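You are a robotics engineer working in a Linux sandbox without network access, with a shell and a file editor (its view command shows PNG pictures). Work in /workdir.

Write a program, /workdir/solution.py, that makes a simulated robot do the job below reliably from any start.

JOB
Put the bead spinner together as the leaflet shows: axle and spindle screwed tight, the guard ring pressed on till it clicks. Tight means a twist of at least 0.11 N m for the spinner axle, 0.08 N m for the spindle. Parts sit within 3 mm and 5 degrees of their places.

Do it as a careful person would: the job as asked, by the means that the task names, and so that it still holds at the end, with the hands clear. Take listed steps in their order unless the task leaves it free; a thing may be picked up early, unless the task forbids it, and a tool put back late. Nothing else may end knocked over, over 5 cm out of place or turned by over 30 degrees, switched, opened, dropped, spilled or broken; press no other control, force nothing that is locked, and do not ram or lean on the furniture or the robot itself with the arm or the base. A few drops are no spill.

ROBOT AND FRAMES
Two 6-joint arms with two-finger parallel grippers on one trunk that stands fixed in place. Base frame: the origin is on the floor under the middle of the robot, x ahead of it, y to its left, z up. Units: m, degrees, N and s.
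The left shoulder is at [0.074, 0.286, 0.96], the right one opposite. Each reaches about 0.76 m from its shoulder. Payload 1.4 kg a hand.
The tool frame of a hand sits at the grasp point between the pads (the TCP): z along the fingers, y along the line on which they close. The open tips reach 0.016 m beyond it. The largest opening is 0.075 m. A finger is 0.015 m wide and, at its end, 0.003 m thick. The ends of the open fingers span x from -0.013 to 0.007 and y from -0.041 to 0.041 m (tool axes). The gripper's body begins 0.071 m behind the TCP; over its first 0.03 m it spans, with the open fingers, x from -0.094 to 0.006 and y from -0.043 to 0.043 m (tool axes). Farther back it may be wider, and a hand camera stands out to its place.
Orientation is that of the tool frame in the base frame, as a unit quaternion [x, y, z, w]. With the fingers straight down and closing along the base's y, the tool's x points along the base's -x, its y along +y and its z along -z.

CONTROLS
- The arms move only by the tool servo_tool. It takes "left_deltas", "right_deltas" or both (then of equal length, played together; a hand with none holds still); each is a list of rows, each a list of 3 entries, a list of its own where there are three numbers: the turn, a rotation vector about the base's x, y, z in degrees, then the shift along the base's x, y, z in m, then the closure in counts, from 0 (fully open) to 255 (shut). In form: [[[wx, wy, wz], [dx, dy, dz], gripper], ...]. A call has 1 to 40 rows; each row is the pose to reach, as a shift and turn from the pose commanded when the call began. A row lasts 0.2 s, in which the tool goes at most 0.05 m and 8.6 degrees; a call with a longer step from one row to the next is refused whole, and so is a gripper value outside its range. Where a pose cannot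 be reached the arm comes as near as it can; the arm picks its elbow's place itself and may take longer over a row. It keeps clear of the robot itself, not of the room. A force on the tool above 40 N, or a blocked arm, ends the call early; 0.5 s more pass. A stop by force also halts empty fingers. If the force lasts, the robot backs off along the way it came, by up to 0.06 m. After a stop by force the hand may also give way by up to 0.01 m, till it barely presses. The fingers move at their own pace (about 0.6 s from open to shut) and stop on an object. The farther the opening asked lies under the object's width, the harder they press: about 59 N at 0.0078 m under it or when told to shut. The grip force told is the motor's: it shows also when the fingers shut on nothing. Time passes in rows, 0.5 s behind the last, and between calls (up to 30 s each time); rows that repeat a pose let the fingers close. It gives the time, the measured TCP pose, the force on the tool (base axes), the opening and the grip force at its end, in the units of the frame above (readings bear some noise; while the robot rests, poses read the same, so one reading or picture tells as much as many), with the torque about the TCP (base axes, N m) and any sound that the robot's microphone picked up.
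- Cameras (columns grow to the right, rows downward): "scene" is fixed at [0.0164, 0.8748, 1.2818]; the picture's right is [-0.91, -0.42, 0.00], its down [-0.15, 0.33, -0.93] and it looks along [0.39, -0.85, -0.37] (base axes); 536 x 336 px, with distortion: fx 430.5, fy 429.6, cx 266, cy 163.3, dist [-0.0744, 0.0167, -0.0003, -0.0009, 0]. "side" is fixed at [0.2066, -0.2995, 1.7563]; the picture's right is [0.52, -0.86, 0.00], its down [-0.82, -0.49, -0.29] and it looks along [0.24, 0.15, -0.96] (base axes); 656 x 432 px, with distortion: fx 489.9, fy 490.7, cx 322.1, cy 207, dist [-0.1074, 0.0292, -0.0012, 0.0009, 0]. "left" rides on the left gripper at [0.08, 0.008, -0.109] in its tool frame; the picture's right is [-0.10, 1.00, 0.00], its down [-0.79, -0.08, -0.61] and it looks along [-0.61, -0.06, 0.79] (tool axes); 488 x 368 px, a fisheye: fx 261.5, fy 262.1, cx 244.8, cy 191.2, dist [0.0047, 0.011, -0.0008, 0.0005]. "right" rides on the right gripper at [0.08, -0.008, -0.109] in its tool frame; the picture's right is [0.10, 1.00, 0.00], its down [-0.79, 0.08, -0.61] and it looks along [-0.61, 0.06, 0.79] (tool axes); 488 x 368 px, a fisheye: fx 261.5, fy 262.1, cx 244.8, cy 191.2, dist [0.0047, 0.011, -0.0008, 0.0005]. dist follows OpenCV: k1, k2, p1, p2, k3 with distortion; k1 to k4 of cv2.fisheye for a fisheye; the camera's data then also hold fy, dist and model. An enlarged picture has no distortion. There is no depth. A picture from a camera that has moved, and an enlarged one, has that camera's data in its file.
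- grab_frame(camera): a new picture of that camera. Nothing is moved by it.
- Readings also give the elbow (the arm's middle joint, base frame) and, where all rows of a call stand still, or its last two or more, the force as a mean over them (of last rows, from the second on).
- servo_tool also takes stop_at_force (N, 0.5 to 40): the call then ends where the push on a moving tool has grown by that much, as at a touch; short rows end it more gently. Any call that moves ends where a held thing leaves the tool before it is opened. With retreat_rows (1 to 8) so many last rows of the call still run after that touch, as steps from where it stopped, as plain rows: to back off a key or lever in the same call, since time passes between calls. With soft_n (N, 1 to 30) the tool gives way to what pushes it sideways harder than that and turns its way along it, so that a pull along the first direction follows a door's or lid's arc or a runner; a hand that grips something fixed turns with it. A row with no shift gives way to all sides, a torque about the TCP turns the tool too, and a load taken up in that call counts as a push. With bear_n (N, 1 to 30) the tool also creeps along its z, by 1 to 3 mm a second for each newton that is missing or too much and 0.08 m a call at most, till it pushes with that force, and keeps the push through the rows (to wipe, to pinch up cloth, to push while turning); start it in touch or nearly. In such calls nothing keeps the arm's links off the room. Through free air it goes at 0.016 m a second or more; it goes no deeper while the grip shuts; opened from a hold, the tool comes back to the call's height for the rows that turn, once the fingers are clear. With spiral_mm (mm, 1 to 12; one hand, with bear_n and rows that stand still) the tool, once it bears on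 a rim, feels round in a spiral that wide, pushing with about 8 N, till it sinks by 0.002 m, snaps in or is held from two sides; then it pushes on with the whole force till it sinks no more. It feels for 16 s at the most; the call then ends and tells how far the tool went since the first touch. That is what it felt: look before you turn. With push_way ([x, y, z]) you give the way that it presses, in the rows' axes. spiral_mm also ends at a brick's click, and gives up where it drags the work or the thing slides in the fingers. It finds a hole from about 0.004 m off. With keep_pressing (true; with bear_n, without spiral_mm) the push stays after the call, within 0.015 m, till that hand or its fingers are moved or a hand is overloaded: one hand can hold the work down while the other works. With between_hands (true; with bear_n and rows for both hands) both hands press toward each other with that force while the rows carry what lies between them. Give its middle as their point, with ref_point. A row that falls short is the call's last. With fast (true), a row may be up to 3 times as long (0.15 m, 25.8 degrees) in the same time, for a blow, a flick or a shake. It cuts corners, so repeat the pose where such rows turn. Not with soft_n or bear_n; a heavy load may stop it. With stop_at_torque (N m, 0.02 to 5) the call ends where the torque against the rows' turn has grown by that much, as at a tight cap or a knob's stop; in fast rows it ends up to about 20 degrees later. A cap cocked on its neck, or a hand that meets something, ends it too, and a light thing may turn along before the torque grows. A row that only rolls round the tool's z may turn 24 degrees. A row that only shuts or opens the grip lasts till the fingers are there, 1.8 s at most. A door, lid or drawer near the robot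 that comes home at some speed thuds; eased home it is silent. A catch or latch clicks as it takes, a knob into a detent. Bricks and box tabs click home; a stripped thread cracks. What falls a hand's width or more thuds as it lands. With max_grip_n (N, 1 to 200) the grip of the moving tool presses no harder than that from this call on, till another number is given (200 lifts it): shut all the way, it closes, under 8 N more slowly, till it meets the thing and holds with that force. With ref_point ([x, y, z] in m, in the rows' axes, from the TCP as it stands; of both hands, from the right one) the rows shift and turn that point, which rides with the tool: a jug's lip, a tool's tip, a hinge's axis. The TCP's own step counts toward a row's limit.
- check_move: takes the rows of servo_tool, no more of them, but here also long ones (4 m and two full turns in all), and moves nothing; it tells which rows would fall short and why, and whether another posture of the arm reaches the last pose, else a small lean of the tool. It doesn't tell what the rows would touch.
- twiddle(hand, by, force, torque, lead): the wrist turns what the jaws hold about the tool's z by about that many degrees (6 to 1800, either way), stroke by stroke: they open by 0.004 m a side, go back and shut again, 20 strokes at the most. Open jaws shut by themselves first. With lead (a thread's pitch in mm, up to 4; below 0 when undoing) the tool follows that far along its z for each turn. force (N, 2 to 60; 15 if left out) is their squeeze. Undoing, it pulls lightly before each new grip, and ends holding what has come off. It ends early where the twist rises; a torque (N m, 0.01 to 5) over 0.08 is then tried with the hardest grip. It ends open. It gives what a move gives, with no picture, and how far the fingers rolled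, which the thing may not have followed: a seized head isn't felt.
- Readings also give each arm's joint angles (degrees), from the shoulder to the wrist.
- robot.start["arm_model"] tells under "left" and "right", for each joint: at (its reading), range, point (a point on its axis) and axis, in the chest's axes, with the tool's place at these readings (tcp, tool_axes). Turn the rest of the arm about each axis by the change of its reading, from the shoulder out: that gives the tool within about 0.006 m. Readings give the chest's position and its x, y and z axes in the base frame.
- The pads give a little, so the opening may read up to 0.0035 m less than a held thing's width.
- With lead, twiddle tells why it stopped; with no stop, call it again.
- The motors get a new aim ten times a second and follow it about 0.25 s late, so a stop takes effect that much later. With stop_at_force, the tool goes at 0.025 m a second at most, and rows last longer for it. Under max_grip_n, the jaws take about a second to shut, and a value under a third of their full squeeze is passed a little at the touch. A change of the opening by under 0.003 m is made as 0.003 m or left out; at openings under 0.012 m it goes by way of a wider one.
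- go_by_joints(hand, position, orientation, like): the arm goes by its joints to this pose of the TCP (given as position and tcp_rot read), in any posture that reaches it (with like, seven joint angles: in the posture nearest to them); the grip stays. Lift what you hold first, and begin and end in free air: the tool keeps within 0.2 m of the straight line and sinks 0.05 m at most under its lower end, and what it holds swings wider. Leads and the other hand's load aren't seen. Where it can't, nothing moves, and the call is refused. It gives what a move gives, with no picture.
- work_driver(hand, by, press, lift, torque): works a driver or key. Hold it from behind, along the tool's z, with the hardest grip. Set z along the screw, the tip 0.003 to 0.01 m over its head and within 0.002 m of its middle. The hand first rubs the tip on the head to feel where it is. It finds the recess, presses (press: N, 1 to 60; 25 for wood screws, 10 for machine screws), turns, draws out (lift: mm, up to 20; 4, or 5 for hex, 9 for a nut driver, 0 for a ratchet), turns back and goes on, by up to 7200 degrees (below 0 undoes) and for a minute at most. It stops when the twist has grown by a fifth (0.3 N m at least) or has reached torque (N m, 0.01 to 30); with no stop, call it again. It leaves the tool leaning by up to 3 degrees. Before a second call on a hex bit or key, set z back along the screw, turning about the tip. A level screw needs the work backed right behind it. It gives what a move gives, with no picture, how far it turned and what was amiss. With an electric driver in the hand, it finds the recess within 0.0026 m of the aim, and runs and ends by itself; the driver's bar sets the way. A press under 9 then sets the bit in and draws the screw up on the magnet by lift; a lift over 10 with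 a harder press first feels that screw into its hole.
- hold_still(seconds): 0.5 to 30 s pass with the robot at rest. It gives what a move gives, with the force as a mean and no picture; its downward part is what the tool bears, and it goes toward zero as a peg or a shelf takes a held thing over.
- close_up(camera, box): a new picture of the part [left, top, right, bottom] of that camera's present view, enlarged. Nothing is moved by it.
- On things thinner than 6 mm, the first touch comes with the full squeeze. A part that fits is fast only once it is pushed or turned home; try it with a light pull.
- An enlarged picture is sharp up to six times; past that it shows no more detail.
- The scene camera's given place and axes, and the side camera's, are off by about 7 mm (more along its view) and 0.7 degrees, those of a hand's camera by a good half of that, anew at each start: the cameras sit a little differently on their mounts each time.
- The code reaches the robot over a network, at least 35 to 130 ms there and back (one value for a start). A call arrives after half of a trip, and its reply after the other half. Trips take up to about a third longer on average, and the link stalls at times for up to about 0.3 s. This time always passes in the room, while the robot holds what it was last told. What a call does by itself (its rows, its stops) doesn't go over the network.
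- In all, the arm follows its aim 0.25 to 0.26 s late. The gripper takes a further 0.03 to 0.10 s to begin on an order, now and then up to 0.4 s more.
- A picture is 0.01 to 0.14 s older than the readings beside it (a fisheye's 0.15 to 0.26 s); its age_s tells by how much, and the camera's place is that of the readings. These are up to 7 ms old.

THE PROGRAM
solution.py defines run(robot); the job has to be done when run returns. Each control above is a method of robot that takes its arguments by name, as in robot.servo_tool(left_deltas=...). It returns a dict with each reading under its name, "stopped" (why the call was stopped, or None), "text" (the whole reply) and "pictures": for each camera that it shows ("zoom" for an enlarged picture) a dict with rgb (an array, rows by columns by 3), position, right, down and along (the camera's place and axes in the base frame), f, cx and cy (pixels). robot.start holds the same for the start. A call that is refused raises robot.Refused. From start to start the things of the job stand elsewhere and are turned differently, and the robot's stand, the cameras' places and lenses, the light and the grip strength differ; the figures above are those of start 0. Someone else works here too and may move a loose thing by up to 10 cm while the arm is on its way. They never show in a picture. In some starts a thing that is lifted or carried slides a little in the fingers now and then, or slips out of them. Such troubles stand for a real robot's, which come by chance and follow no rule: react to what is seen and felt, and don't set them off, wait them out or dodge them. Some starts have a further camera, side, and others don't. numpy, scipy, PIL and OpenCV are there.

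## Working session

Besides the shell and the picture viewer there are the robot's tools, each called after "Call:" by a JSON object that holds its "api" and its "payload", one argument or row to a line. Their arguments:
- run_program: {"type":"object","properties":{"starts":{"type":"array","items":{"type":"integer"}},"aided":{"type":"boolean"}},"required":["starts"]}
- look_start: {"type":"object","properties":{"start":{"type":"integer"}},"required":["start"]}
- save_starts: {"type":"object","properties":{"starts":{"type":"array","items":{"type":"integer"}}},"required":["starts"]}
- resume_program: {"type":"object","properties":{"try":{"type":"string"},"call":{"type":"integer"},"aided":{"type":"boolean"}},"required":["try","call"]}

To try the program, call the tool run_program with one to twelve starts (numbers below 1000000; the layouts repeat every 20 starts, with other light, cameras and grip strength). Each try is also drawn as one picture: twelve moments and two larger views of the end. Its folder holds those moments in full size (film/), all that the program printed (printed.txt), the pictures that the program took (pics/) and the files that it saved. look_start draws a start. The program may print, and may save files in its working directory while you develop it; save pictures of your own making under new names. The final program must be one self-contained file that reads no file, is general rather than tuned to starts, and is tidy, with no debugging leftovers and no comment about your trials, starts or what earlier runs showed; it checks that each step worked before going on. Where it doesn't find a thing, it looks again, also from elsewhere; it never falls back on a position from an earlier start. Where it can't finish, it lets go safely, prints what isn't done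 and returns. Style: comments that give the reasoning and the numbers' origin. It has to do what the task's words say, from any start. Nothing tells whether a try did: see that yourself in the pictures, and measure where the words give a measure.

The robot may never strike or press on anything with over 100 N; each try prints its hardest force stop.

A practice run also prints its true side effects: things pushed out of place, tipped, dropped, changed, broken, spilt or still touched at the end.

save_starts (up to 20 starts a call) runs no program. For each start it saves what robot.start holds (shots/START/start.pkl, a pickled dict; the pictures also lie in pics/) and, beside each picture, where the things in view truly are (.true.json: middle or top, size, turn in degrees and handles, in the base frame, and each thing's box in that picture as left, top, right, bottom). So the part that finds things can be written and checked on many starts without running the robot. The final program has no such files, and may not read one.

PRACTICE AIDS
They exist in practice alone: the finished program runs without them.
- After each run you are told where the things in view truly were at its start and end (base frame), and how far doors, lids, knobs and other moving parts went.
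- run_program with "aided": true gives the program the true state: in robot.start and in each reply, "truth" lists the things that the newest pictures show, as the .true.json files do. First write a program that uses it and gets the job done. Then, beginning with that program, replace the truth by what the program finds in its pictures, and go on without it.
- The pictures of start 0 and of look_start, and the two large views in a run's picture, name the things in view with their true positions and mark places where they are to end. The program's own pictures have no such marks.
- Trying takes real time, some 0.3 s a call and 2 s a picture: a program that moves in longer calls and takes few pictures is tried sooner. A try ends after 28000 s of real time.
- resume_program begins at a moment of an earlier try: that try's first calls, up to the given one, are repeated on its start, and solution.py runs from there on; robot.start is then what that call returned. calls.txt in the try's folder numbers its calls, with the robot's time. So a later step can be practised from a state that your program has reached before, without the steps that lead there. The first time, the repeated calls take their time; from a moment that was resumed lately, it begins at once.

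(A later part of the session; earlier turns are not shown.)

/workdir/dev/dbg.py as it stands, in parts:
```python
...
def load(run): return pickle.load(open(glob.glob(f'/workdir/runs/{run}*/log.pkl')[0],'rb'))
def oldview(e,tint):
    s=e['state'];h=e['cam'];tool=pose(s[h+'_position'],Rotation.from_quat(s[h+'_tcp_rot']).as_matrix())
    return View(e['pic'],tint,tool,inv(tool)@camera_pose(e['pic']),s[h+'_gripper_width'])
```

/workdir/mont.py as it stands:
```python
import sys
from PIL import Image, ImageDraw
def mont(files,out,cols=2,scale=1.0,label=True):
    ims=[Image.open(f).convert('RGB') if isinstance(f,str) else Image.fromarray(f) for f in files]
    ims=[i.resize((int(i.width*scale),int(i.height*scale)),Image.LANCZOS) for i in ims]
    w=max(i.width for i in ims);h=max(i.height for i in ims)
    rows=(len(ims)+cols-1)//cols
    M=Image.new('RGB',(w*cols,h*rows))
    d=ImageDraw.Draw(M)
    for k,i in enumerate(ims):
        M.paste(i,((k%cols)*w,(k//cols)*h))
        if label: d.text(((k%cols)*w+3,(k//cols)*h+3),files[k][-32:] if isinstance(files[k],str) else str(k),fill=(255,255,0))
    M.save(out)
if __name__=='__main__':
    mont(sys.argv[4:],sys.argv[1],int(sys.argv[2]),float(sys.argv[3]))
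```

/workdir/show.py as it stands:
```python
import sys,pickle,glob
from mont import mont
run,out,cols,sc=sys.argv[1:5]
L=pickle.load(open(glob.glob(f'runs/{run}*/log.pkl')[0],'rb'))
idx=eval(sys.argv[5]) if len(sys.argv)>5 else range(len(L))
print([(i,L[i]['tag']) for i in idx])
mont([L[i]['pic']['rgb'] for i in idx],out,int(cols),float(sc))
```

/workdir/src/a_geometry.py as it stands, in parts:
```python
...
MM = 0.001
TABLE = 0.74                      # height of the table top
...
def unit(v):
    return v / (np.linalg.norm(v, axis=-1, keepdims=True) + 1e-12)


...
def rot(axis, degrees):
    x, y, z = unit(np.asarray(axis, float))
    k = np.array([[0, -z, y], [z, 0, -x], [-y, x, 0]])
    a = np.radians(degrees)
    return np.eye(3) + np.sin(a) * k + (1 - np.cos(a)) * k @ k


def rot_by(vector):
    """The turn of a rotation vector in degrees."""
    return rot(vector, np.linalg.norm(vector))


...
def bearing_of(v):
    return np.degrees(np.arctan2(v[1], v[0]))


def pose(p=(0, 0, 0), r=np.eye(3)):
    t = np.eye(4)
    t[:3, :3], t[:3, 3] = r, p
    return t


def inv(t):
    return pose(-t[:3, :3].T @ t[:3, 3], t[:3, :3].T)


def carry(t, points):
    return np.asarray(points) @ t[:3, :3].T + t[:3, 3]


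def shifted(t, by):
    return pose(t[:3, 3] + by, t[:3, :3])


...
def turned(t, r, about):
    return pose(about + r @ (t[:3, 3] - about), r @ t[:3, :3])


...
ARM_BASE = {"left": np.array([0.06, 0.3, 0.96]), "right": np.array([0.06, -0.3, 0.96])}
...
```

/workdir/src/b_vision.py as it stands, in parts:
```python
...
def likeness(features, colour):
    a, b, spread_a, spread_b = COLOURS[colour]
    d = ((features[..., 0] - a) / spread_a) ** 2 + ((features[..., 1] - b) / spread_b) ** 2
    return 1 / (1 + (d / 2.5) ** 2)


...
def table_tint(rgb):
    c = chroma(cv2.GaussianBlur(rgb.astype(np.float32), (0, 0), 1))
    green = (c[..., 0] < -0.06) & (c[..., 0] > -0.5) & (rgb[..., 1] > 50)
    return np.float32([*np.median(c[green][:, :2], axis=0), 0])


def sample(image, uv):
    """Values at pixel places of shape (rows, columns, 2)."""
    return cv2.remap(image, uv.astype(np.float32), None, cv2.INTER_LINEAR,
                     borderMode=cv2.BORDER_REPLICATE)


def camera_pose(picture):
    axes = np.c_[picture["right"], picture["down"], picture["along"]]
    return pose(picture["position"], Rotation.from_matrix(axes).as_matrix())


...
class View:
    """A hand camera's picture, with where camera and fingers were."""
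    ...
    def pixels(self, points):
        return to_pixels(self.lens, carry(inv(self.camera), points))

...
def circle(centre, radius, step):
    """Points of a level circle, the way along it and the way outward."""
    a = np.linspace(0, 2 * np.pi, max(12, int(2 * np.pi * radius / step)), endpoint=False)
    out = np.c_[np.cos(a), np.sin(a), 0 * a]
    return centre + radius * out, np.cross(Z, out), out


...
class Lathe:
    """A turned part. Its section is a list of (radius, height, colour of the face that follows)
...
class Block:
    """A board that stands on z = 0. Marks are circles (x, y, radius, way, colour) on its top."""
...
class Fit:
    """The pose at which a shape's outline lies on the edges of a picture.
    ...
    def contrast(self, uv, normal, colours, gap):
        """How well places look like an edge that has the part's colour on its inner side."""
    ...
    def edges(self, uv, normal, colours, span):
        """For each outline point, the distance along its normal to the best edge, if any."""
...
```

View /workdir/start0/pics/000_scene.png

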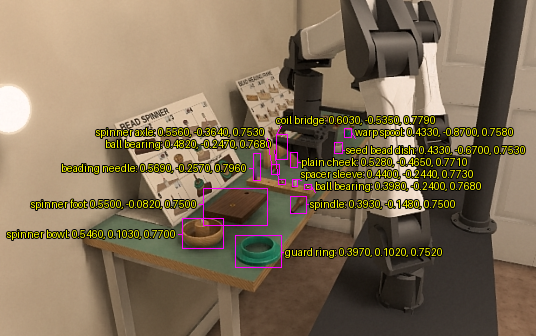

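View /workdir/start0/pics/000_side.png

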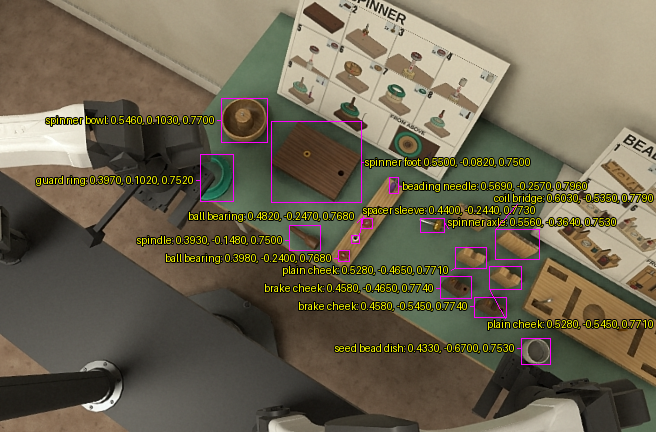

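```bash
cd /workdir; cat tr.py; python tr.py | head -80; cat dev/dbg.py; cat dev/prof.py; cat dev/fing.py
```

```text
import pickle,json,glob
for s in range(20):
    st=pickle.load(open(f'shots/{s}/start.pkl','rb'))
    th={}
    print('---',s,list(st['pictures'].keys()), st['left_position'],st['right_position'], st['chest position'], st['chest axes'][0])
    seen=[]
    for f in glob.glob(f'shots/{s}/pics/*.true.json'):
        for t in json.load(open(f))['things']:
            k=(t['name'],tuple(t['centre']))
            if k not in th: th[k]=t
    for k,t in sorted(th.items()):
        if any(n in k[0] for n in ['spin','bear','spacer','needle','guard']):
            print('   ',t['name'],t['centre'],t['size'],t['yaw'],t['tilt'],t['foot_top_z'])
    print('    others:',sorted(set(k[0] for k in th if not any(n in k[0] for n in ['spin','bear','spacer','needle','guard']))))
--- 0 ['scene', 'right', 'left', 'side'] [0.2685, 0.0544, 0.96] [0.2571, -0.5881, 0.9612] [0.0, -0.0, 0.9601] [1.0, 0.0, 0.0]
    ball bearing [0.398, -0.24, 0.768] [0.022, 0.022, 0.007] 85.0 0 [0.765, 0.772]
    ball bearing [0.482, -0.247, 0.768] [0.022, 0.022, 0.007] 85.0 0 [0.765, 0.772]
    beading needle [0.569, -0.257, 0.796] [0.012, 0.026, 0.103] 105.0 0 [0.744, 0.847]
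    guard ring [0.397, 0.102, 0.752] [0.107, 0.107, 0.024] 81.0 0 [0.74, 0.764]
    spacer sleeve [0.44, -0.244, 0.773] [0.014, 0.014, 0.016] 85.0 0 [0.765, 0.781]
    spindle [0.393, -0.148, 0.75] [0.024, 0.024, 0.072] 144.0 97 [0.731, 0.768]
    spinner axle [0.556, -0.364, 0.753] [0.026, 0.026, 0.054] 120.0 90 [0.74, 0.766]
    spinner bowl [0.546, 0.103, 0.77] [0.1, 0.1, 0.059] 86.0 0 [0.74, 0.799]
    spinner foot [0.55, -0.082, 0.75] [0.162, 0.116, 0.021] -90.0 0 [0.74, 0.761]
    others: ['brake cheek', 'coil bridge', 'plain cheek', 'seed bead dish', 'warp spool']
--- 1 ['scene', 'right', 'left', 'side'] [0.3053, 0.136, 0.985] [0.2507, -0.4769, 0.9592] [0.0001, -0.0003, 0.96] [1.0, 0.0004, 0.0]
    ball bearing [0.378, -0.21, 0.768] [0.022, 0.022, 0.007] 81.0 0 [0.765, 0.772]
    ball bearing [0.461, -0.223, 0.768] [0.022, 0.022, 0.007] 81.0 0 [0.765, 0.772]
    beading needle [0.547, -0.238, 0.796] [0.012, 0.026, 0.103] 101.0 0 [0.744, 0.847]
    guard ring [0.392, 0.118, 0.752] [0.107, 0.107, 0.024] 91.0 0 [0.74, 0.764]
    spacer sleeve [0.419, -0.216, 0.773] [0.014, 0.014, 0.016] 81.0 0 [0.765, 0.781]
    spindle [0.367, -0.086, 0.75] [0.024, 0.024, 0.072] -90.0 97 [0.731, 0.768]
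    spinner axle [0.395, 0.003, 0.753] [0.026, 0.026, 0.054] 45.0 90 [0.74, 0.766]
    spinner bowl [0.519, 0.178, 0.77] [0.1, 0.1, 0.059] 93.0 0 [0.74, 0.799]
    spinner foot [0.51, -0.037, 0.75] [0.162, 0.116, 0.021] -86.0 0 [0.74, 0.761]
    others: ['brake cheek', 'coil bridge', 'plain cheek', 'seed bead dish']
--- 2 ['scene', 'right', 'left', 'side'] [0.2668, 0.0548, 0.9612] [0.3252, -0.2239, 0.9608] [0.0001, -0.0002, 0.9599] [1.0, 0.0, 0.0]
    ball bearing [0.274, -0.211, 0.768] [0.022, 0.022, 0.007] 94.0 0 [0.765, 0.772]
    ball bearing [0.358, -0.206, 0.768] [0.022, 0.022, 0.007] 94.0 0 [0.765, 0.772]
    beading needle [0.445, -0.203, 0.796] [0.012, 0.026, 0.103] 114.0 0 [0.744, 0.847]
    guard ring [0.287, 0.155, 0.752] [0.107, 0.107, 0.024] 90.0 0 [0.74, 0.764]
    spacer sleeve [0.316, -0.209, 0.773] [0.014, 0.014, 0.016] 94.0 0 [0.765, 0.781]
    spindle [0.237, -0.042, 0.75] [0.024, 0.024, 0.072] 90.0 97 [0.731, 0.768]
    spinner axle [0.324, -0.274, 0.753] [0.026, 0.026, 0.054] 11.0 90 [0.74, 0.766]
    spinner bowl [0.431, 0.178, 0.77] [0.1, 0.1, 0.059] 86.0 0 [0.74, 0.799]
    spinner foot [0.369, -0.037, 0.75] [0.162, 0.116, 0.021] -72.0 0 [0.74, 0.761]
    others: ['brake cheek', 'coil bridge', 'peg block', 'plain cheek']
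--- 3 ['scene', 'right', 'left', 'side'] [0.2736, 0.0056, 0.9617] [0.2812, -0.3609, 0.9609] [-0.0001, -0.0, 0.9601] [1.0, 0.0, 0.0]
    ball bearing [0.328, -0.28, 0.768] [0.022, 0.022, 0.007] 90.0 0 [0.765, 0.772]
    ball bearing [0.412, -0.28, 0.768] [0.022, 0.022, 0.007] 90.0 0 [0.765, 0.772]
    beading needle [0.499, -0.282, 0.796] [0.012, 0.026, 0.103] 110.0 0 [0.744, 0.847]
    guard ring [0.339, 0.061, 0.752] [0.107, 0.107, 0.024] 100.0 0 [0.74, 0.764]
    spacer sleeve [0.37, -0.28, 0.773] [0.014, 0.014, 0.016] 90.0 0 [0.765, 0.781]
    spindle [0.367, -0.385, 0.75] [0.024, 0.024, 0.072] -109.0 97 [0.731, 0.768]
    spinner axle [0.291, -0.169, 0.753] [0.026, 0.026, 0.054] -137.0 90 [0.74, 0.766]
    spinner bowl [0.483, 0.038, 0.77] [0.1, 0.1, 0.059] 89.0 0 [0.74, 0.799]
    spinner foot [0.446, -0.145, 0.75] [0.162, 0.116, 0.021] -85.0 0 [0.74, 0.761]
    others: ['brake cheek', 'coil bridge', 'peg block', 'plain cheek']
--- 4 ['scene', 'right', 'left', 'side'] [0.2712, 0.0258, 0.9617] [0.3034, -0.2524, 1.0258] [-0.0, -0.0001, 0.9599] [1.0, 0.0, 0.0]
    ball bearing [0.428, -0.23, 0.768] [0.022, 0.022, 0.007] 90.0 0 [0.765, 0.772]
    ball bearing [0.512, -0.23, 0.768] [0.022, 0.022, 0.007] 90.0 0 [0.765, 0.772]
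    beading needle [0.599, -0.232, 0.796] [0.012, 0.026, 0.103] 110.0 0 [0.744, 0.847]
    guard ring [0.441, 0.07, 0.752] [0.107, 0.107, 0.024] 86.0 0 [0.74, 0.764]
    spacer sleeve [0.47, -0.23, 0.773] [0.014, 0.014, 0.016] 90.0 0 [0.765, 0.781]
    spindle [0.388, -0.294, 0.75] [0.024, 0.024, 0.072] 162.0 97 [0.734, 0.766]
    spinner axle [0.484, -0.325, 0.753] [0.026, 0.026, 0.054] -15.0 90 [0.74, 0.766]
    spinner bowl [0.567, 0.113, 0.77] [0.1, 0.1, 0.059] 92.0 0 [0.74, 0.799]
    spinner foot [0.536, -0.102, 0.75] [0.162, 0.116, 0.021] -92.0 0 [0.74, 0.761]
    others: ['brake cheek', 'coil bridge', 'peg block', 'plain cheek']
--- 5 ['scene', 'right', 'left', 'side'] [0.2681, 0.0592, 0.9607] [0.3266, -0.2217, 0.9606] [0.0001, -0.0001, 0.96] [1.0, 0.0, 0.0]
    ball bearing [0.372, -0.279, 0.768] [0.022, 0.022, 0.007] 95.0 0 [0.765, 0.772]
    ball bearing [0.456, -0.271, 0.768] [0.022, 0.022, 0.007] 95.0 0 [0.765, 0.772]
    beading needle [0.543, -0.266, 0.796] [0.012, 0.026, 0.103] 115.0 0 [0.744, 0.847]
    guard ring [0.365, -0.006, 0.752] [0.107, 0.107, 0.024] 52.0 0 [0.74, 0.764]
    spacer sleeve [0.414, -0.275, 0.773] [0.014, 0.014, 0.016] 95.0 0 [0.765, 0.781]
    spindle [0.336, -0.152, 0.75] [0.024, 0.024, 0.072] 118.0 97 [0.731, 0.768]
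    spinner axle [0.422, -0.192, 0.753] [0.026, 0.026, 0.054] 69.0 90 [0.74, 0.766]
    spinner bowl [0.514, 0.104, 0.77] [0.1, 0.1, 0.059] 89.0 0 [0.74, 0.799]
    spinner foot [0.514, -0.072, 0.75] [0.162, 0.116, 0.021] -90.0 0 [0.74, 0.761]
    others: ['brake cheek', 'coil bridge', 'leaflet', 'peg block', 'plain cheek']
--- 6 ['scene', 'right', 'left', 'side'] [0.2712, -0.0216, 0.96] [0.2517, -0.303, 0.9604] [0.0001, 0.0001, 0.9602] [1.0, 0.0004, 0.0]
    ball bearing [0.279, -0.271, 0.768] [0.022, 0.022, 0.007] 89.0 0 [0.765, 0.772]
    ball bearing [0.363, -0.273, 0.768] [0.022, 0.022, 0.007] 89.0 0 [0.765, 0.772]
    beading needle [0.45, -0.276, 0.796] [0.012, 0.026, 0.103] 109.0 0 [0.744, 0.847]
    guard ring [0.268, -0.085, 0.752] [0.107, 0.107, 0.024] 91.0 0 [0.74, 0.764]
    spacer sleeve [0.321, -0.272, 0.773] [0.014, 0.014, 0.016] 89.0 0 [0.765, 0.781]
    spindle [0.418, -0.387, 0.75] [0.024, 0.024, 0.072] -169.0 97 [0.734, 0.766]
    spinner axle [0.283, -0.22, 0.75] [0.026, 0.026, 0.054] 40.0 105 [0.726, 0.775]
    spinner bowl [0.357, 0.07, 0.77] [0.1, 0.1, 0.059] 99.0 0 [0.74, 0.799]
    spinner foot [0.404, -0.105, 0.75] [0.162, 0.116, 0.021] -87.0 0 [0.74, 0.761]
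    others: ['brake cheek', 'coil bridge', 'leaflet', 'peg block', 'plain cheek']
--- 7 ['scene', 'right', 'left', 'side'] [0.2991, 0.1489, 0.9986] [0.2779, -0.4382, 1.0143] [-0.0, 0.0001, 0.9601] [1.0, 0.0, 0.0]
    ball bearing [0.354, -0.054, 0.768] [0.022, 0.022, 0.007] 84.0 0 [0.765, 0.772]
    ball bearing [0.437, -0.064, 0.768] [0.022, 0.022, 0.007] 84.0 0 [0.765, 0.772]
import pickle,glob,sys,os
sys.path.insert(0,'/workdir')
from mont import mont
np.set_printoptions(precision=4,suppress=True,linewidth=170)
def overlay(fits,scale=1,gamma=0.8):
    v=fits[0].view;im=cv2.resize((255*(v.lens['rgb']/255.)**gamma).astype(np.uint8),None,fx=scale,fy=scale,interpolation=cv2.INTER_CUBIC)
    for k,f in enumerate(fits):
        p,uv,n,c=f.outline()
        if len(p)<2: continue
        g,ok=f.edges(uv,n,c,3)
        for u,o,gg in zip(uv,ok,g):
            x,y=(int(round(t)) for t in (u+.5)*scale-.5)
            cv2.rectangle(im,(x,y),(x+1,y+1),(0,255,255) if o and abs(gg)<1.3 else (255,0,255),-1)
        cv2.putText(im,'%.2f/%d'%(f.support,f.count),(30,14+14*k),0,0.45,(255,255,0),1)
    return im
def load(run): return pickle.load(open(glob.glob(f'/workdir/runs/{run}*/log.pkl')[0],'rb'))
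def oldview(e,tint):
    s=e['state'];h=e['cam'];tool=pose(s[h+'_position'],Rotation.from_quat(s[h+'_tcp_rot']).as_matrix())
    return View(e['pic'],tint,tool,inv(tool)@camera_pose(e['pic']),s[h+'_gripper_width'])
for f in('src/a_geometry.py','src/b_vision.py','dev/dbg.py'): exec(open(f).read())
from scipy.optimize import least_squares
L=load('005');tint={'right':table_tint(L[0]['pic']['rgb']),'left':table_tint(L[18]['pic']['rgb'])}
G,B,D,P='grey','brass','dark wood','pale wood'
def lying(c,az,h,tilt=90):
    a=rot(Z,az)@rot(Y,tilt)@Z; return pose(np.array(c)-a*h/2,swing(Z,a))
M={
'axle':(lambda t,c0,c1,s1,rs,rr,tip,rt,ch:Lathe([(0,0,G),(2.3,0,G),(2.8,.6,G),(2.8,c0,B),(12.8-ch,c0,B),(12.8,c0+ch,B),(12.8,c1-ch,B),(12.8-ch,c1,B),(rs,c1,B),(rs,s1,B),(rr,s1,G),(rr,tip,G),(rt,t,G),(0,t,G)]),[54,10,20,22,6,3.9,51.5,2.5,.6],[0,1,2,3],lying([0.335,-0.083,0.753],-11+0,.054)),
'spindle':(lambda h,z1,z2,r2,z3,r3,r4:Lathe([(0,0,D),(11.4,0,D),(12,.6,D),(12,z1,D),(r2,z2,D),(r3,z3,D),(r4,h,D),(0,h,D)]),[72,16,25,7,67,6,4.3],[4,5,6,7],lying([0.296,-0.159,0.75],-178+0,.072,97)),
'bearing':(lambda r1,r2,ch:Lathe([(4.2,0,G),(11-ch,0,G),(11,ch,G),(11,7-ch,G),(11-ch,7,G),(4.2,7,G)],[(r1,7,1,'red'),(r2,7,-1,'red')]),[9.4,5.9,.4],[8,9],pose([0.304,-0.276,0.765])),
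'sleeve':(lambda h,ri:Lathe([(ri,0,G),(7,0,G),(7,h,G),(ri+.5,h,G),(ri,h-.5,G)]),[16,4.2],[10,11],pose([0.346,-0.275,0.765])),
'ring':(lambda z1,rc,z2,ri,h,r1:Lathe([(50.5,0,'teal'),(53.5,0,'teal'),(53.5,z1,'teal'),(r1,z1+1.5,'teal'),(rc,z2,'teal'),(rc,h,'teal'),(ri,h,'teal'),(ri,10,'teal'),(50.5,7,'teal')]),[8,40,13,36,24,52],[18,19,20,21],pose([0.331,0.064,0.74])),
'bowl':(lambda r0,r1,r2,z3,h,ri,rh,zh,zs:Lathe([(0,0,P),(r0,0,P),(r1,6,P),(r2,14,P),(50,z3,P),(50,h,P),(ri,h,P),(ri,20,P),(30,8,P),(rh,8,P),(rh,zh,P),(2.9,zh,G),(2.9,zs,G),(0,zs,G)]),[32,42,47.5,24,34,46,16,49,59],[22,23,24,25],pose([0.459,0.086,0.74])),
}
ims=[]
for name in sys.argv[1:]:
    mk,x0,idx,guess=M[name];x=np.array(x0,float);V=[oldview(L[i],tint[L[i]['cam']]) for i in idx]
    if name in('axle','spindle'):
        c=carry(guess,mk(*x).middle)
        guess=max((turned(guess,rot(Z,a),c) for a in range(0,360,10)),key=lambda g:Fit(V[0],mk(*x),g,.008,5).support); print(name,'dir',bearing_of(guess[:3,2]))
    F=[]
    for k,v in enumerate(V):
        F.append(Fit(v,mk(*x),guess,.010,4) if k%2==0 else Fit(v,mk(*x),F[-1].pose,.001,3))
    for it in range(8):
        rows=[];rhs=[];n=len(x)
        A=np.zeros((n,n));bb=np.zeros(n)
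        for f in F[1::2]:
            f.shape=mk(*x);f.guess=f.pose;span=8 if it<4 else 3;f.refine(span)
            p,uv,nn,c=f.outline();g,ok=f.edges(uv,nn,c,span);w=ok/(1+(g/(span/3))**2)
            sl=np.stack([((f.view.pixels(p+1e-5*e)-uv)*nn).sum(1)*1e5 for e in np.eye(3)],1);sl=np.c_[sl,np.cross(p-f.pose[:3,3],sl)*np.pi/180]
            Jp=np.zeros((len(p),n))
            for j in range(n):
                xx=x.copy();xx[j]+=.05;f.shape=mk(*xx);u2=f.outline()[1];d=u2[None]-uv[:,None];k=(d**2).sum(2).argmin(1)
                dd=(d[np.arange(len(p)),k]*nn).sum(1);Jp[:,j]=np.where(abs(dd)<1.2,dd/.05,0)
            f.shape=mk(*x)
            W=np.sqrt(w)[:,None];Q=np.linalg.solve((sl*W).T@(sl*W)+np.diag([1,1,1,.3,.3,.3]),(sl*W).T@np.c_[Jp*W,g*W[:,0]]);Rr=np.c_[Jp*W,g*W[:,0]]-(sl*W)@Q
            A+=Rr[:,:-1].T@Rr[:,:-1];bb+=Rr[:,:-1].T@Rr[:,-1]
        x+=np.linalg.solve(A+2*np.eye(n),bb-2*(x-x0))
    print(name,np.round(x,2),'sd',np.round(np.sqrt(np.diag(np.linalg.inv(A+2*np.eye(n)))),2),[round(f.support,2) for f in F])
    ims+=[overlay([f]) for f in F[1::2]]
mont(ims,'v/pr.png',4,0.9)
for f in('src/a_geometry.py','src/b_vision.py','dev/dbg.py'): exec(open(f).read())
L=load('003');e=L[9];v=oldview(e,table_tint(L[8]['pic']['rgb']))
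pic=e['pic'];m=((likeness(v.features,'grey')>0.5)&(v.rgb.max(2)<110)).astype(np.uint8);m=cv2.morphologyEx(m,cv2.MORPH_OPEN,np.ones((3,3)))
n,lab,st,_=cv2.connectedComponentsWithStats(m);w=v.opening;eye=v.mount[:3,3]
for k in np.argsort(-st[1:,4])[:2]+1:
    c=cv2.findContours((lab==k).astype(np.uint8),cv2.RETR_EXTERNAL,cv2.CHAIN_APPROX_NONE)[0][0][:,0]
    i=c[:,1].argmin();c=np.roll(c,-i,0);
    for sgn in(1,-1):
        uv=c[[sgn*j for j in(0,2,4,7,12,20,30,45,60,80,100,130,160)]]
        d=np.c_[(uv-[pic['cx'],pic['cy']])/pic['f'],np.ones(len(uv))]@v.mount[:3,:3].T
        A=eye+d*((0.007-eye[0])/d[:,:1]); s=np.sign(A[0,1]); B=eye+d*((s*w/2-eye[1])/d[:,1:2])
        print(k,sgn,'x-plane (y-w/2,z):',np.round(np.c_[abs(A[:,1])-w/2,A[:,2]]*1e3,1).tolist())Traceback (most recent call last):
  File "/workdir/tr.py", line 13, in <module>
    print('   ',t['name'],t['centre'],t['size'],t['yaw'],t['tilt'],t['foot_top_z'])
    ~~~~~^^^^^^^^^^^^^^^^^^^^^^^^^^^^^^^^^^^^^^^^^^^^^^^^^^^^^^^^^^^^^^^^^^^^^^^^^^
BrokenPipeError: [Errno 32] Broken pipe
```

```bash
cd /workdir; cat > /tmp/a.py <<'E'
for f in('src/a_geometry.py','src/b_vision.py','dev/dbg.py'): exec(open(f).read())
L=load('003')
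for i,e in enumerate(L): print(i,e['tag'],e['cam'],e['pic']['rgb'].shape,e['state'][e['cam']+'_gripper_width'] if e['cam'] in ARM_BASE else '',round(e['pic']['f']))
st=[pickle.load(open(f'shots/{s}/start.pkl','rb')) for s in (0,3)]
mont([st[0]['pictures']['right']['rgb'],st[1]['pictures']['left']['rgb'],L[8]['pic']['rgb'],L[9]['pic']['rgb']],'v/f1.png',2,1.0)
E
python /tmp/a.py
```

```text
0  right (368, 488, 3) 0.0751 262
1  right (488, 488, 3) 0.0751 450
2  right (368, 488, 3) 0.0751 262
3  right (488, 488, 3) 0.0751 450
4  right (368, 488, 3) 0.0751 262
5  right (488, 488, 3) 0.0751 450
6  right (368, 488, 3) 0.0751 262
7  right (488, 488, 3) 0.0751 450
8  right (368, 488, 3) 0.0751 262
9  right (488, 488, 3) 0.0751 450
10  right (368, 488, 3) 0.0 262
11  right (488, 488, 3) 0.0 1032
```

View /workdir/v/f1.png

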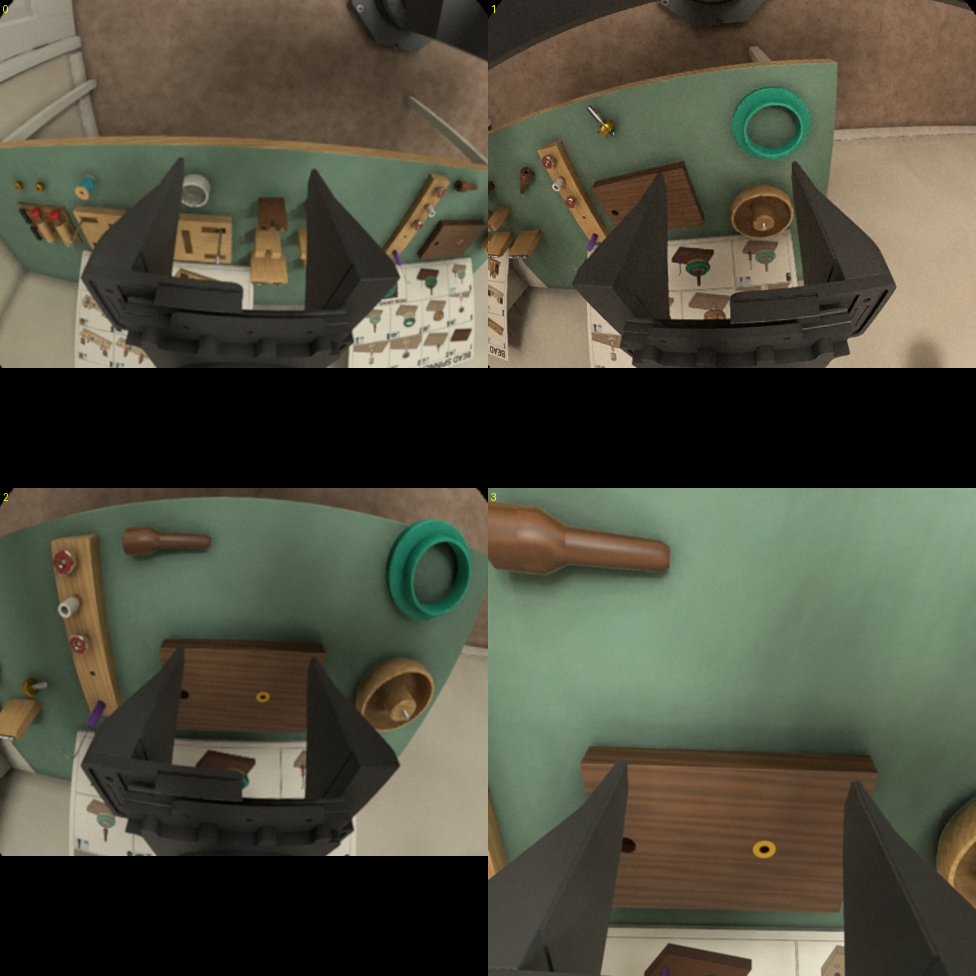

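```bash
cd /workdir; cat > dev/fing2.py <<'E'
for f in('src/a_geometry.py','src/b_vision.py','dev/dbg.py'): exec(open(f).read())
V=[]
for s in range(20):
    st=pickle.load(open(f'shots/{s}/start.pkl','rb'))
    for h in('left','right'):
        pic=st['pictures'][h];tool=pose(st[h+'_position'],Rotation.from_quat(st[h+'_tcp_rot']).as_matrix())
        v=View(pic,table_tint(pic['rgb']),np.eye(4),inv(tool)@camera_pose(pic),st[h+'_gripper_width']);v.name=(s,h);V.append(v)
L=load('003')
for i in(8,9,10,11):
    v=oldview(L[i],table_tint(L[8]['pic']['rgb']));v.tool=np.eye(4);v.name=(0,'right');V.append(v)
print([v.opening for v in V[:6]])
ZO=np.array([-30,-15,0,10.]);ZI=np.array([-18,-5,8.])
def poly(x):
    yo=x[:4];ytip,ztip,xtip=x[4:7];xi=x[7:10]
    return np.array([(7,y,z) for y,z in zip(yo,ZO)]+[(7,ytip,ztip),(7,0,ztip),(xtip,0,ztip)]+[(a,0,z) for a,z in zip(xi[::-1],ZI[::-1])])*MM
N=[12,12,8,5,2,6,6,10,10]
def pts(x,w):
    P=poly(x);out=[];al=[];sg=[]
    for s in(1,-1):
        Q=(P+[0,w/2,0])*[1,s,1]
        for a,b,n in zip(Q[:-1],Q[1:],N):
            t=(np.arange(n)[:,None]+.5)/n;out.append(a+t*(b-a));al.append(np.tile(unit(b-a),(n,1)));sg+=[s]*n
    return np.vstack(out),np.vstack(al),np.array(sg)
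x=np.array([14,9.5,6,4,2.5,16,-6,-36,-25,-13.]);x0=x.copy()
names=sorted(set(v.name for v in V));D={n:np.zeros(6) for n in names}
F=Fit.__new__(Fit)
def P(v,p,d): return v.pixels(p@rot_by(d[3:]).T+d[:3]*MM)
def meas(v,x,d,span):
    p,al,sg=pts(x,v.opening);uv=P(v,p,d);n=unit(P(v,p+1e-5*al,d)-uv)[:,::-1]*[1,-1]*sg[:,None]*SG
    F.view=v;g,ok=F.edges(uv,n,np.array(['grey']*len(p)),span)
    if v.opening<0.01: ok&=np.tile(np.repeat(np.arange(9)<4,N),2)
    return p,uv,n,g,ok
SG=1
p,uv,n,g,ok=meas(V[0],x,np.zeros(6),3)
if (n[0]*(uv[0]-uv.mean(0))).sum()<0: SG=-1
# coarse
for v in V[:40]:
    best=None;F.view=v
    for dy in range(-8,9):
      for dx in range(-10,11):
        for dz in(-6,-3,0,3,6):
            pass
    p,al,sg=pts(x,v.opening);_,uv,n,_,_=meas(v,x,np.zeros(6),3)
    ray=unit(-v.mount[:3,3]);up=np.cross(Y,ray)
    G=np.array([a*Y+b*up+c*ray for a in range(-9,10) for b in range(-9,10) for c in(-8,-4,0,4,8)])
    UV=v.pixels(p[:,None]+G*MM)
    di=sample(v.rgb,UV-2*n[:,None]).mean(2);do=sample(v.rgb,UV+2*n[:,None]).mean(2)
    sc=np.minimum(F.contrast(UV,n,np.array(['grey']*len(p)),2)*(do>di),.2).mean(0);D[v.name][:3]=G[sc.argmax()]
for it in range(14):
    span=5 if it<6 else 3
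    nx=len(x);A=np.zeros((nx+6*len(names),)*2);b=np.zeros(len(A));sup=[]
    for v in V:
        d=D[v.name];zoom=v.lens['f']/262;p,uv,n,g,ok=meas(v,x,d,int(span*zoom))
        J=np.zeros((len(p),len(A)));k=nx+6*names.index(v.name)
        for j in range(nx):
            xx=x.copy();xx[j]+=.01;J[:,j]=((P(v,pts(xx,v.opening)[0],d)-uv)*n).sum(1)*100
        for j in range(6):
            dd=d.copy();dd[j]+=.01;J[:,k+j]=((P(v,p,dd)-uv)*n).sum(1)*100
        w=ok/(1+(g/(span*zoom/4))**2)**2*4/zoom;A+=J.T@(w[:,None]*J);b+=J.T@(w*g);sup.append(np.mean(ok&(abs(g)<.7*zoom)))
    pr=np.r_[np.ones(nx)/25,np.tile([1/9]*3+[1/.1]*3,len(names))];cur=np.r_[x-x0,np.concatenate([D[n] for n in names])]
    st=np.linalg.solve(A+np.diag(pr),b-pr*cur);x+=st[:nx]
    for i,n in enumerate(names): D[n]+=st[nx+6*i:nx+6*i+6]
print(np.round(x,2));print(np.round(sup,2));DD=np.array([D[n] for n in names]);print('mean',DD.mean(0),'sd',DD.std(0),'max',abs(DD).max(0));print(D[(0,'right')])
print('left',DD[::2].mean(0),'right',DD[1::2].mean(0))
ims=[]
for v in [V[0],V[15],V[41],V[43]]:
    p,uv,n,g,ok=meas(v,x,D[v.name],3);im=v.lens['rgb'].copy()
    for u,o in zip(uv,ok): cv2.circle(im,tuple(np.round(u).astype(int)),1,(0,255,255) if o else(255,0,255),-1)
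    ims.append(im)
mont(ims,'v/f2.png',2,1)
E
python dev/fing2.py
```

```text
[0.0751, 0.0751, 0.075, 0.075, 0.0749, 0.0749]
[ 12.37   6.23   3.62   1.84  -3.66  14.33  -5.57 -30.16 -22.19 -12.02]
[0.85 0.83 0.89 0.89 0.78 0.87 0.88 0.85 0.91 0.87 0.9  0.89 0.89 0.85 0.9  0.88 0.9  0.93 0.85 0.87 0.87 0.9  0.79 0.86 0.86 0.86 0.88 0.89 0.89 0.8  0.51 0.89 0.92
 0.92 0.9  0.86 0.84 0.89 0.89 0.92 0.8  0.86 0.36 0.5 ]
mean [ 0.9534 -0.8989  1.5668  0.038  -0.0279  0.0149] sd [2.6828 2.6689 3.2678 0.2766 0.2522 0.1659] max [ 8.013   8.339  10.6692  0.6851  0.5778  0.5111]
[-2.6514  0.8808  4.2029 -0.4232 -0.3538  0.2061]
left [ 1.2508 -1.6823  1.8673  0.2296  0.0261  0.0092] right [ 0.6561 -0.1155  1.2662 -0.1536 -0.0819  0.0206]
```

View /workdir/v/f2.png

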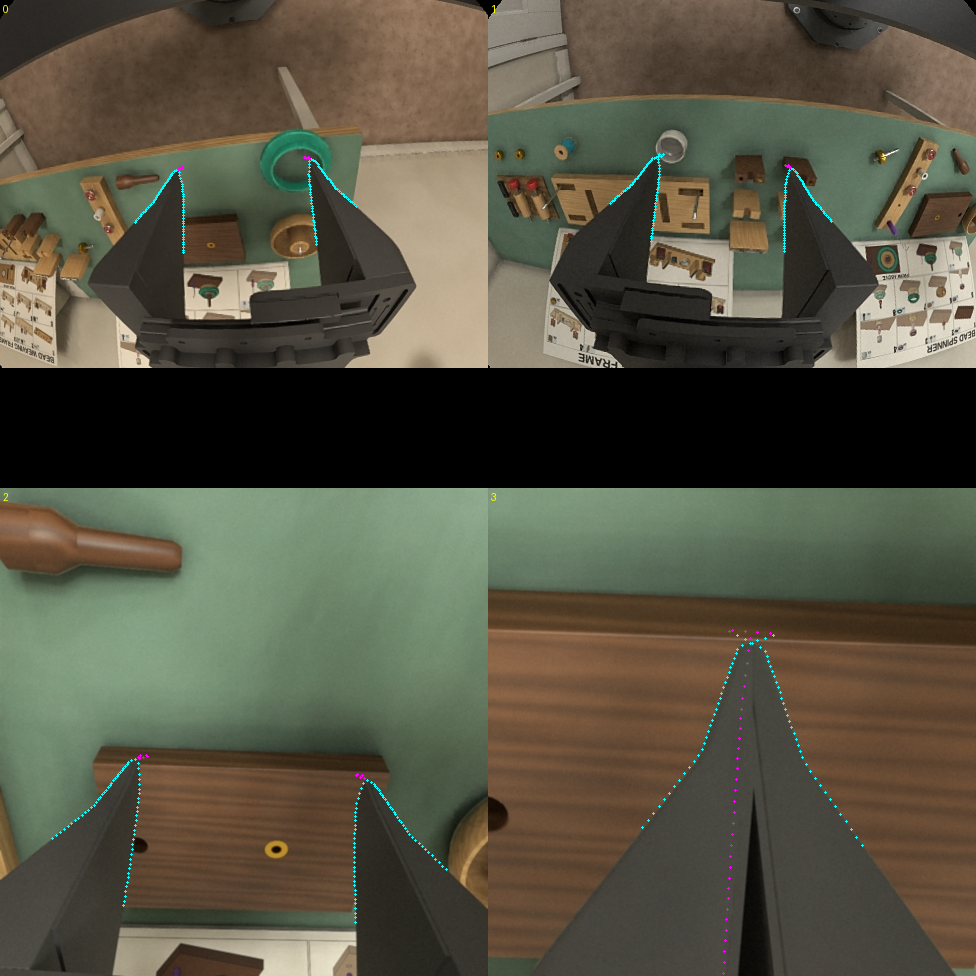

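```bash
cd /workdir; python - <<'E'
s=open('dev/fing2.py').read()
s=s.replace("x=np.array([14,9.5,6,4,2.5,16,-6,-36,-25,-13.])","x=np.array([12.4,6.2,3.8,2.4,1.3,14,-5.5,-30,-22,-12.])")
s=s.replace("ZO=np.array([-30,-15,0,10.])","ZO=np.array([-30,-14,0,9.])")
s=s.replace("pr=np.r_[np.ones(nx)/25,","pr=np.r_[np.ones(4)/100,400,1/100,np.ones(4)/100,")
s=s.replace("for it in range(14):","for it in range(30):")
s=s.replace("V=[]\nfor s in range(20):","V=[]\nfor s in range(20):")
s=s.replace("(do>di),.2)","(do>di),.12)")
open('dev/fing2.py','w').write(s)
E
python dev/fing2.py
```

```text
[0.0751, 0.0751, 0.075, 0.075, 0.0749, 0.0749]
[ 13.05   6.44   3.99   2.38   1.16  15.31  -5.34 -30.63 -22.63 -12.76]
[0.87 0.87 0.91 0.9  0.8  0.9  0.89 0.86 0.93 0.89 0.93 0.92 0.92 0.89 0.92 0.89 0.92 0.94 0.87 0.91 0.89 0.93 0.82 0.87 0.88 0.89 0.92 0.9  0.91 0.82 0.93 0.92 0.94
 0.92 0.92 0.87 0.85 0.91 0.92 0.92 0.76 0.9  0.44 0.49]
mean [ 0.9245 -0.7621  0.1607  0.0264 -0.1162  0.0087] sd [2.8822 2.5121 3.8015 0.2431 0.252  0.1363] max [ 7.8014  8.3715 12.2738  0.6275  0.663   0.2753]
[-2.8952  0.8787  2.82   -0.3531 -0.6369  0.2513]
left [ 1.4366 -1.4135  0.0921  0.1746 -0.0572 -0.015 ] right [ 0.4124 -0.1108  0.2293 -0.1217 -0.1751  0.0323]
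```

```bash
cd /workdir; cat > dev/prof2.py <<'E'
for f in('src/a_geometry.py','src/b_vision.py','dev/dbg.py'): exec(open(f).read())
ims=[]
for run,idx,t0,guess in(('005',[16,17],0,None),('003',[8,9,6,7],8,None)):
    L=load(run);tint=table_tint(L[t0]['pic']['rgb'])
    for i in idx:
        e=L[i];v=oldview(e,tint)
        t=[x for x in e['truth'] if x['name']=='spinner foot'][0]
        g=pose([*t['centre'][:2],TABLE],rot(Z,t['yaw']))
        f=Fit(v,Block((162,116,20.5),'dark wood'),g,.012,5)
        f=Fit(v,f.shape,f.pose,.002,1)
        # rectify top face
        xs=np.arange(-90,90,.25);ys=np.arange(-65,65,.25);G=np.stack(np.meshgrid(xs,ys),-1)
        P=carry(f.pose,np.dstack([G*MM,np.full(G.shape[:2],.0205)]));uv=v.pixels(P)
        im=sample(v.rgb,uv);fe=sample(v.features,uv)
        m=(likeness(fe,'brass')>.5)&(abs(G[...,0])<40)&(abs(G[...,1])<30)
        print(run,i,round(f.support,2),'brass',G[m].mean(0),G[m].min(0),G[m].max(0))
        reg=(abs(G[...,0]-58)<16)&(abs(G[...,1])<25);b=im.mean(2);m=reg&(b<.6*np.median(b[reg]))
        if m.any(): print('   hole',G[m].mean(0),G[m].min(0),G[m].max(0))
        if i in(17,7): ims.append(np.clip(im*1.5,0,255).astype(np.uint8)[160:360])
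mont(ims,'v/f3.png',1,1)
E
python dev/prof2.py; python show.py 005 v/f4.png 3 0.7 "[1,5,7,13,15,17]"
```

```text
005 16 1.0 brass [-23.3212  -0.0527] [-31.  -8.] [-15.5   7.5]
   hole [62.9541 -0.5447] [56.75 -6.75] [69.25  5.75]
005 17 0.97 brass [-23.2715   0.0204] [-30.75  -7.25] [-16.     7.25]
   hole [62.9152 -0.3302] [56.75 -6.5 ] [69.25  6.  ]
003 8 1.0 brass [-23.2178  -0.1838] [-31.5  -9.5] [-14.75   9.25]
   hole [62.1767 -0.3179] [57.  -6.5] [67.   5.5]
003 9 1.0 brass [-23.0506  -0.0928] [-30.75  -8.25] [-15.25   8.  ]
   hole [61.6068 -0.3561] [57.   -6.75] [66.25  5.5 ]
003 6 1.0 brass [-22.9272   0.1254] [-31.   -8.5] [-14.75   8.75]
   hole [63.1718 -0.5549] [57.   -6.75] [69.25  5.75]
003 7 0.99 brass [-22.9408   0.0615] [-30.5   -7.75] [-15.25   7.75]
   hole [63.0859 -0.4473] [57.   -6.75] [69.25  5.75]
[(1, 'axle'), (5, 'spindle'), (7, 'spindle'), (13, 'needle'), (15, 'needle'), (17, 'hole')]
```

View /workdir/v/f3.png

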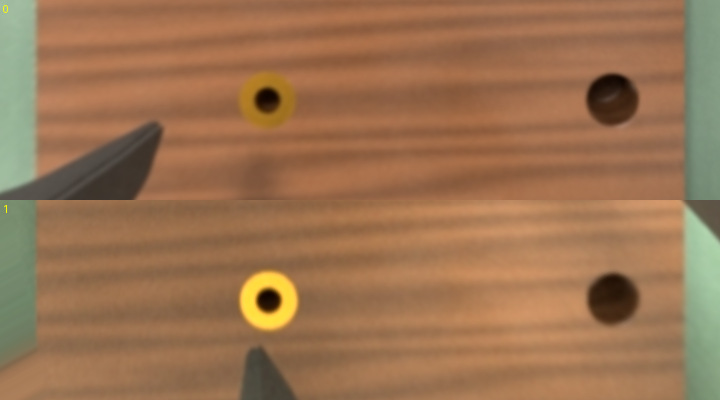

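View /workdir/v/f4.png

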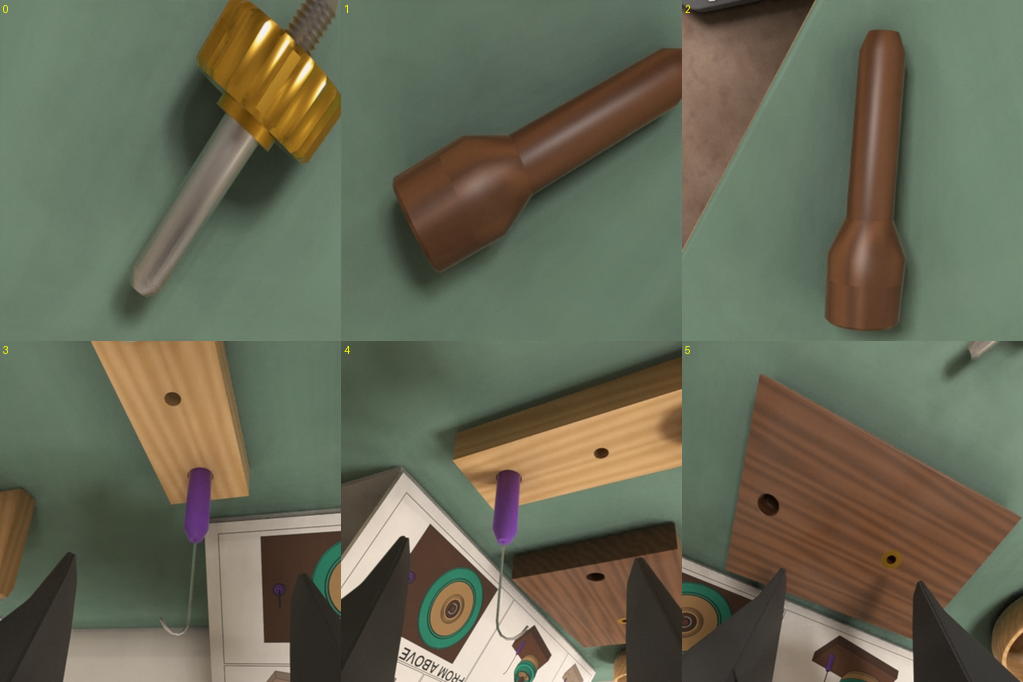

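```bash
cd /workdir; python - <<'E'
s=open('dev/prof.py').read()
s=s.replace("""        guess=max((turned(guess,rot(Z,a),c) for a in range(0,360,10)),key=lambda g:Fit(V[0],mk(*x),g,.008,5).support); print(name,'dir',bearing_of(guess[:3,2]))""",
"""        tr=[t for t in L[idx[0]]['truth'] if t['name']==('spindle' if name=='spindle' else 'spinner axle')][0];guess=shifted(guess,np.array(tr['centre'])-c);c=np.array(tr['centre']);print(tr)
        guess=max((Fit(V[0],mk(*x),turned(guess,rot(Z,a),c),.012,5) for a in range(0,360,10)),key=lambda f:f.support).pose; print(name,'dir',bearing_of(guess[:3,2]))""")
s=s.replace("[72,16,25,7,67,6,4.3]","[72,12,25,7.3,67,6,4.3]")
s=s.replace("'bearing':(","""'needle':(lambda r,z1,r2,z2:Lathe([(0,0,'purple'),(r,0,'purple'),(r,z1,'purple'),(r2,z2,'purple'),(0,z2,'purple')]),[6,40,3,46],[12,13,14,15],pose([t for t in L[12]['truth'] if 'needle' in t['name']][0]['centre'][:2]+[0.744])),
'bearing':(""")
open('dev/prof.py','w').write(s)
E
python dev/prof.py spindle axle needle
```

```text
{'name': 'spindle', 'centre': [0.296, -0.159, 0.75], 'size': [0.024, 0.024, 0.072], 'yaw': -178.0, 'tilt': 97, 'foot_top_z': [0.731, 0.768]}
spindle dir 122.14177643028947
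spindle [71.94 17.83 29.79  6.99 67.62  5.86  3.78] sd [0.21 0.22 0.19 0.04 0.29 0.04 0.12] [np.float64(0.87), np.float64(0.88), np.float64(0.86), np.float64(0.95)]
{'name': 'spinner axle', 'centre': [0.335, -0.083, 0.753], 'size': [0.026, 0.026, 0.054], 'yaw': -11.0, 'tilt': 90, 'foot_top_z': [0.74, 0.766]}
axle dir -30.384232701137666
axle [54.02  9.04 19.65 22.1   5.76  3.2  51.7   2.27  1.73] sd [0.24 0.23 0.22 0.21 0.04 0.01 0.33 0.11 0.08] [np.float64(0.84), np.float64(0.68), np.float64(0.68), np.float64(0.74)]
needle [ 6.25 39.46  3.56 46.38] sd [0.24 0.52 0.28 0.57] [np.float64(0.9), np.float64(0.99), np.float64(1.0), np.float64(0.95)]
```

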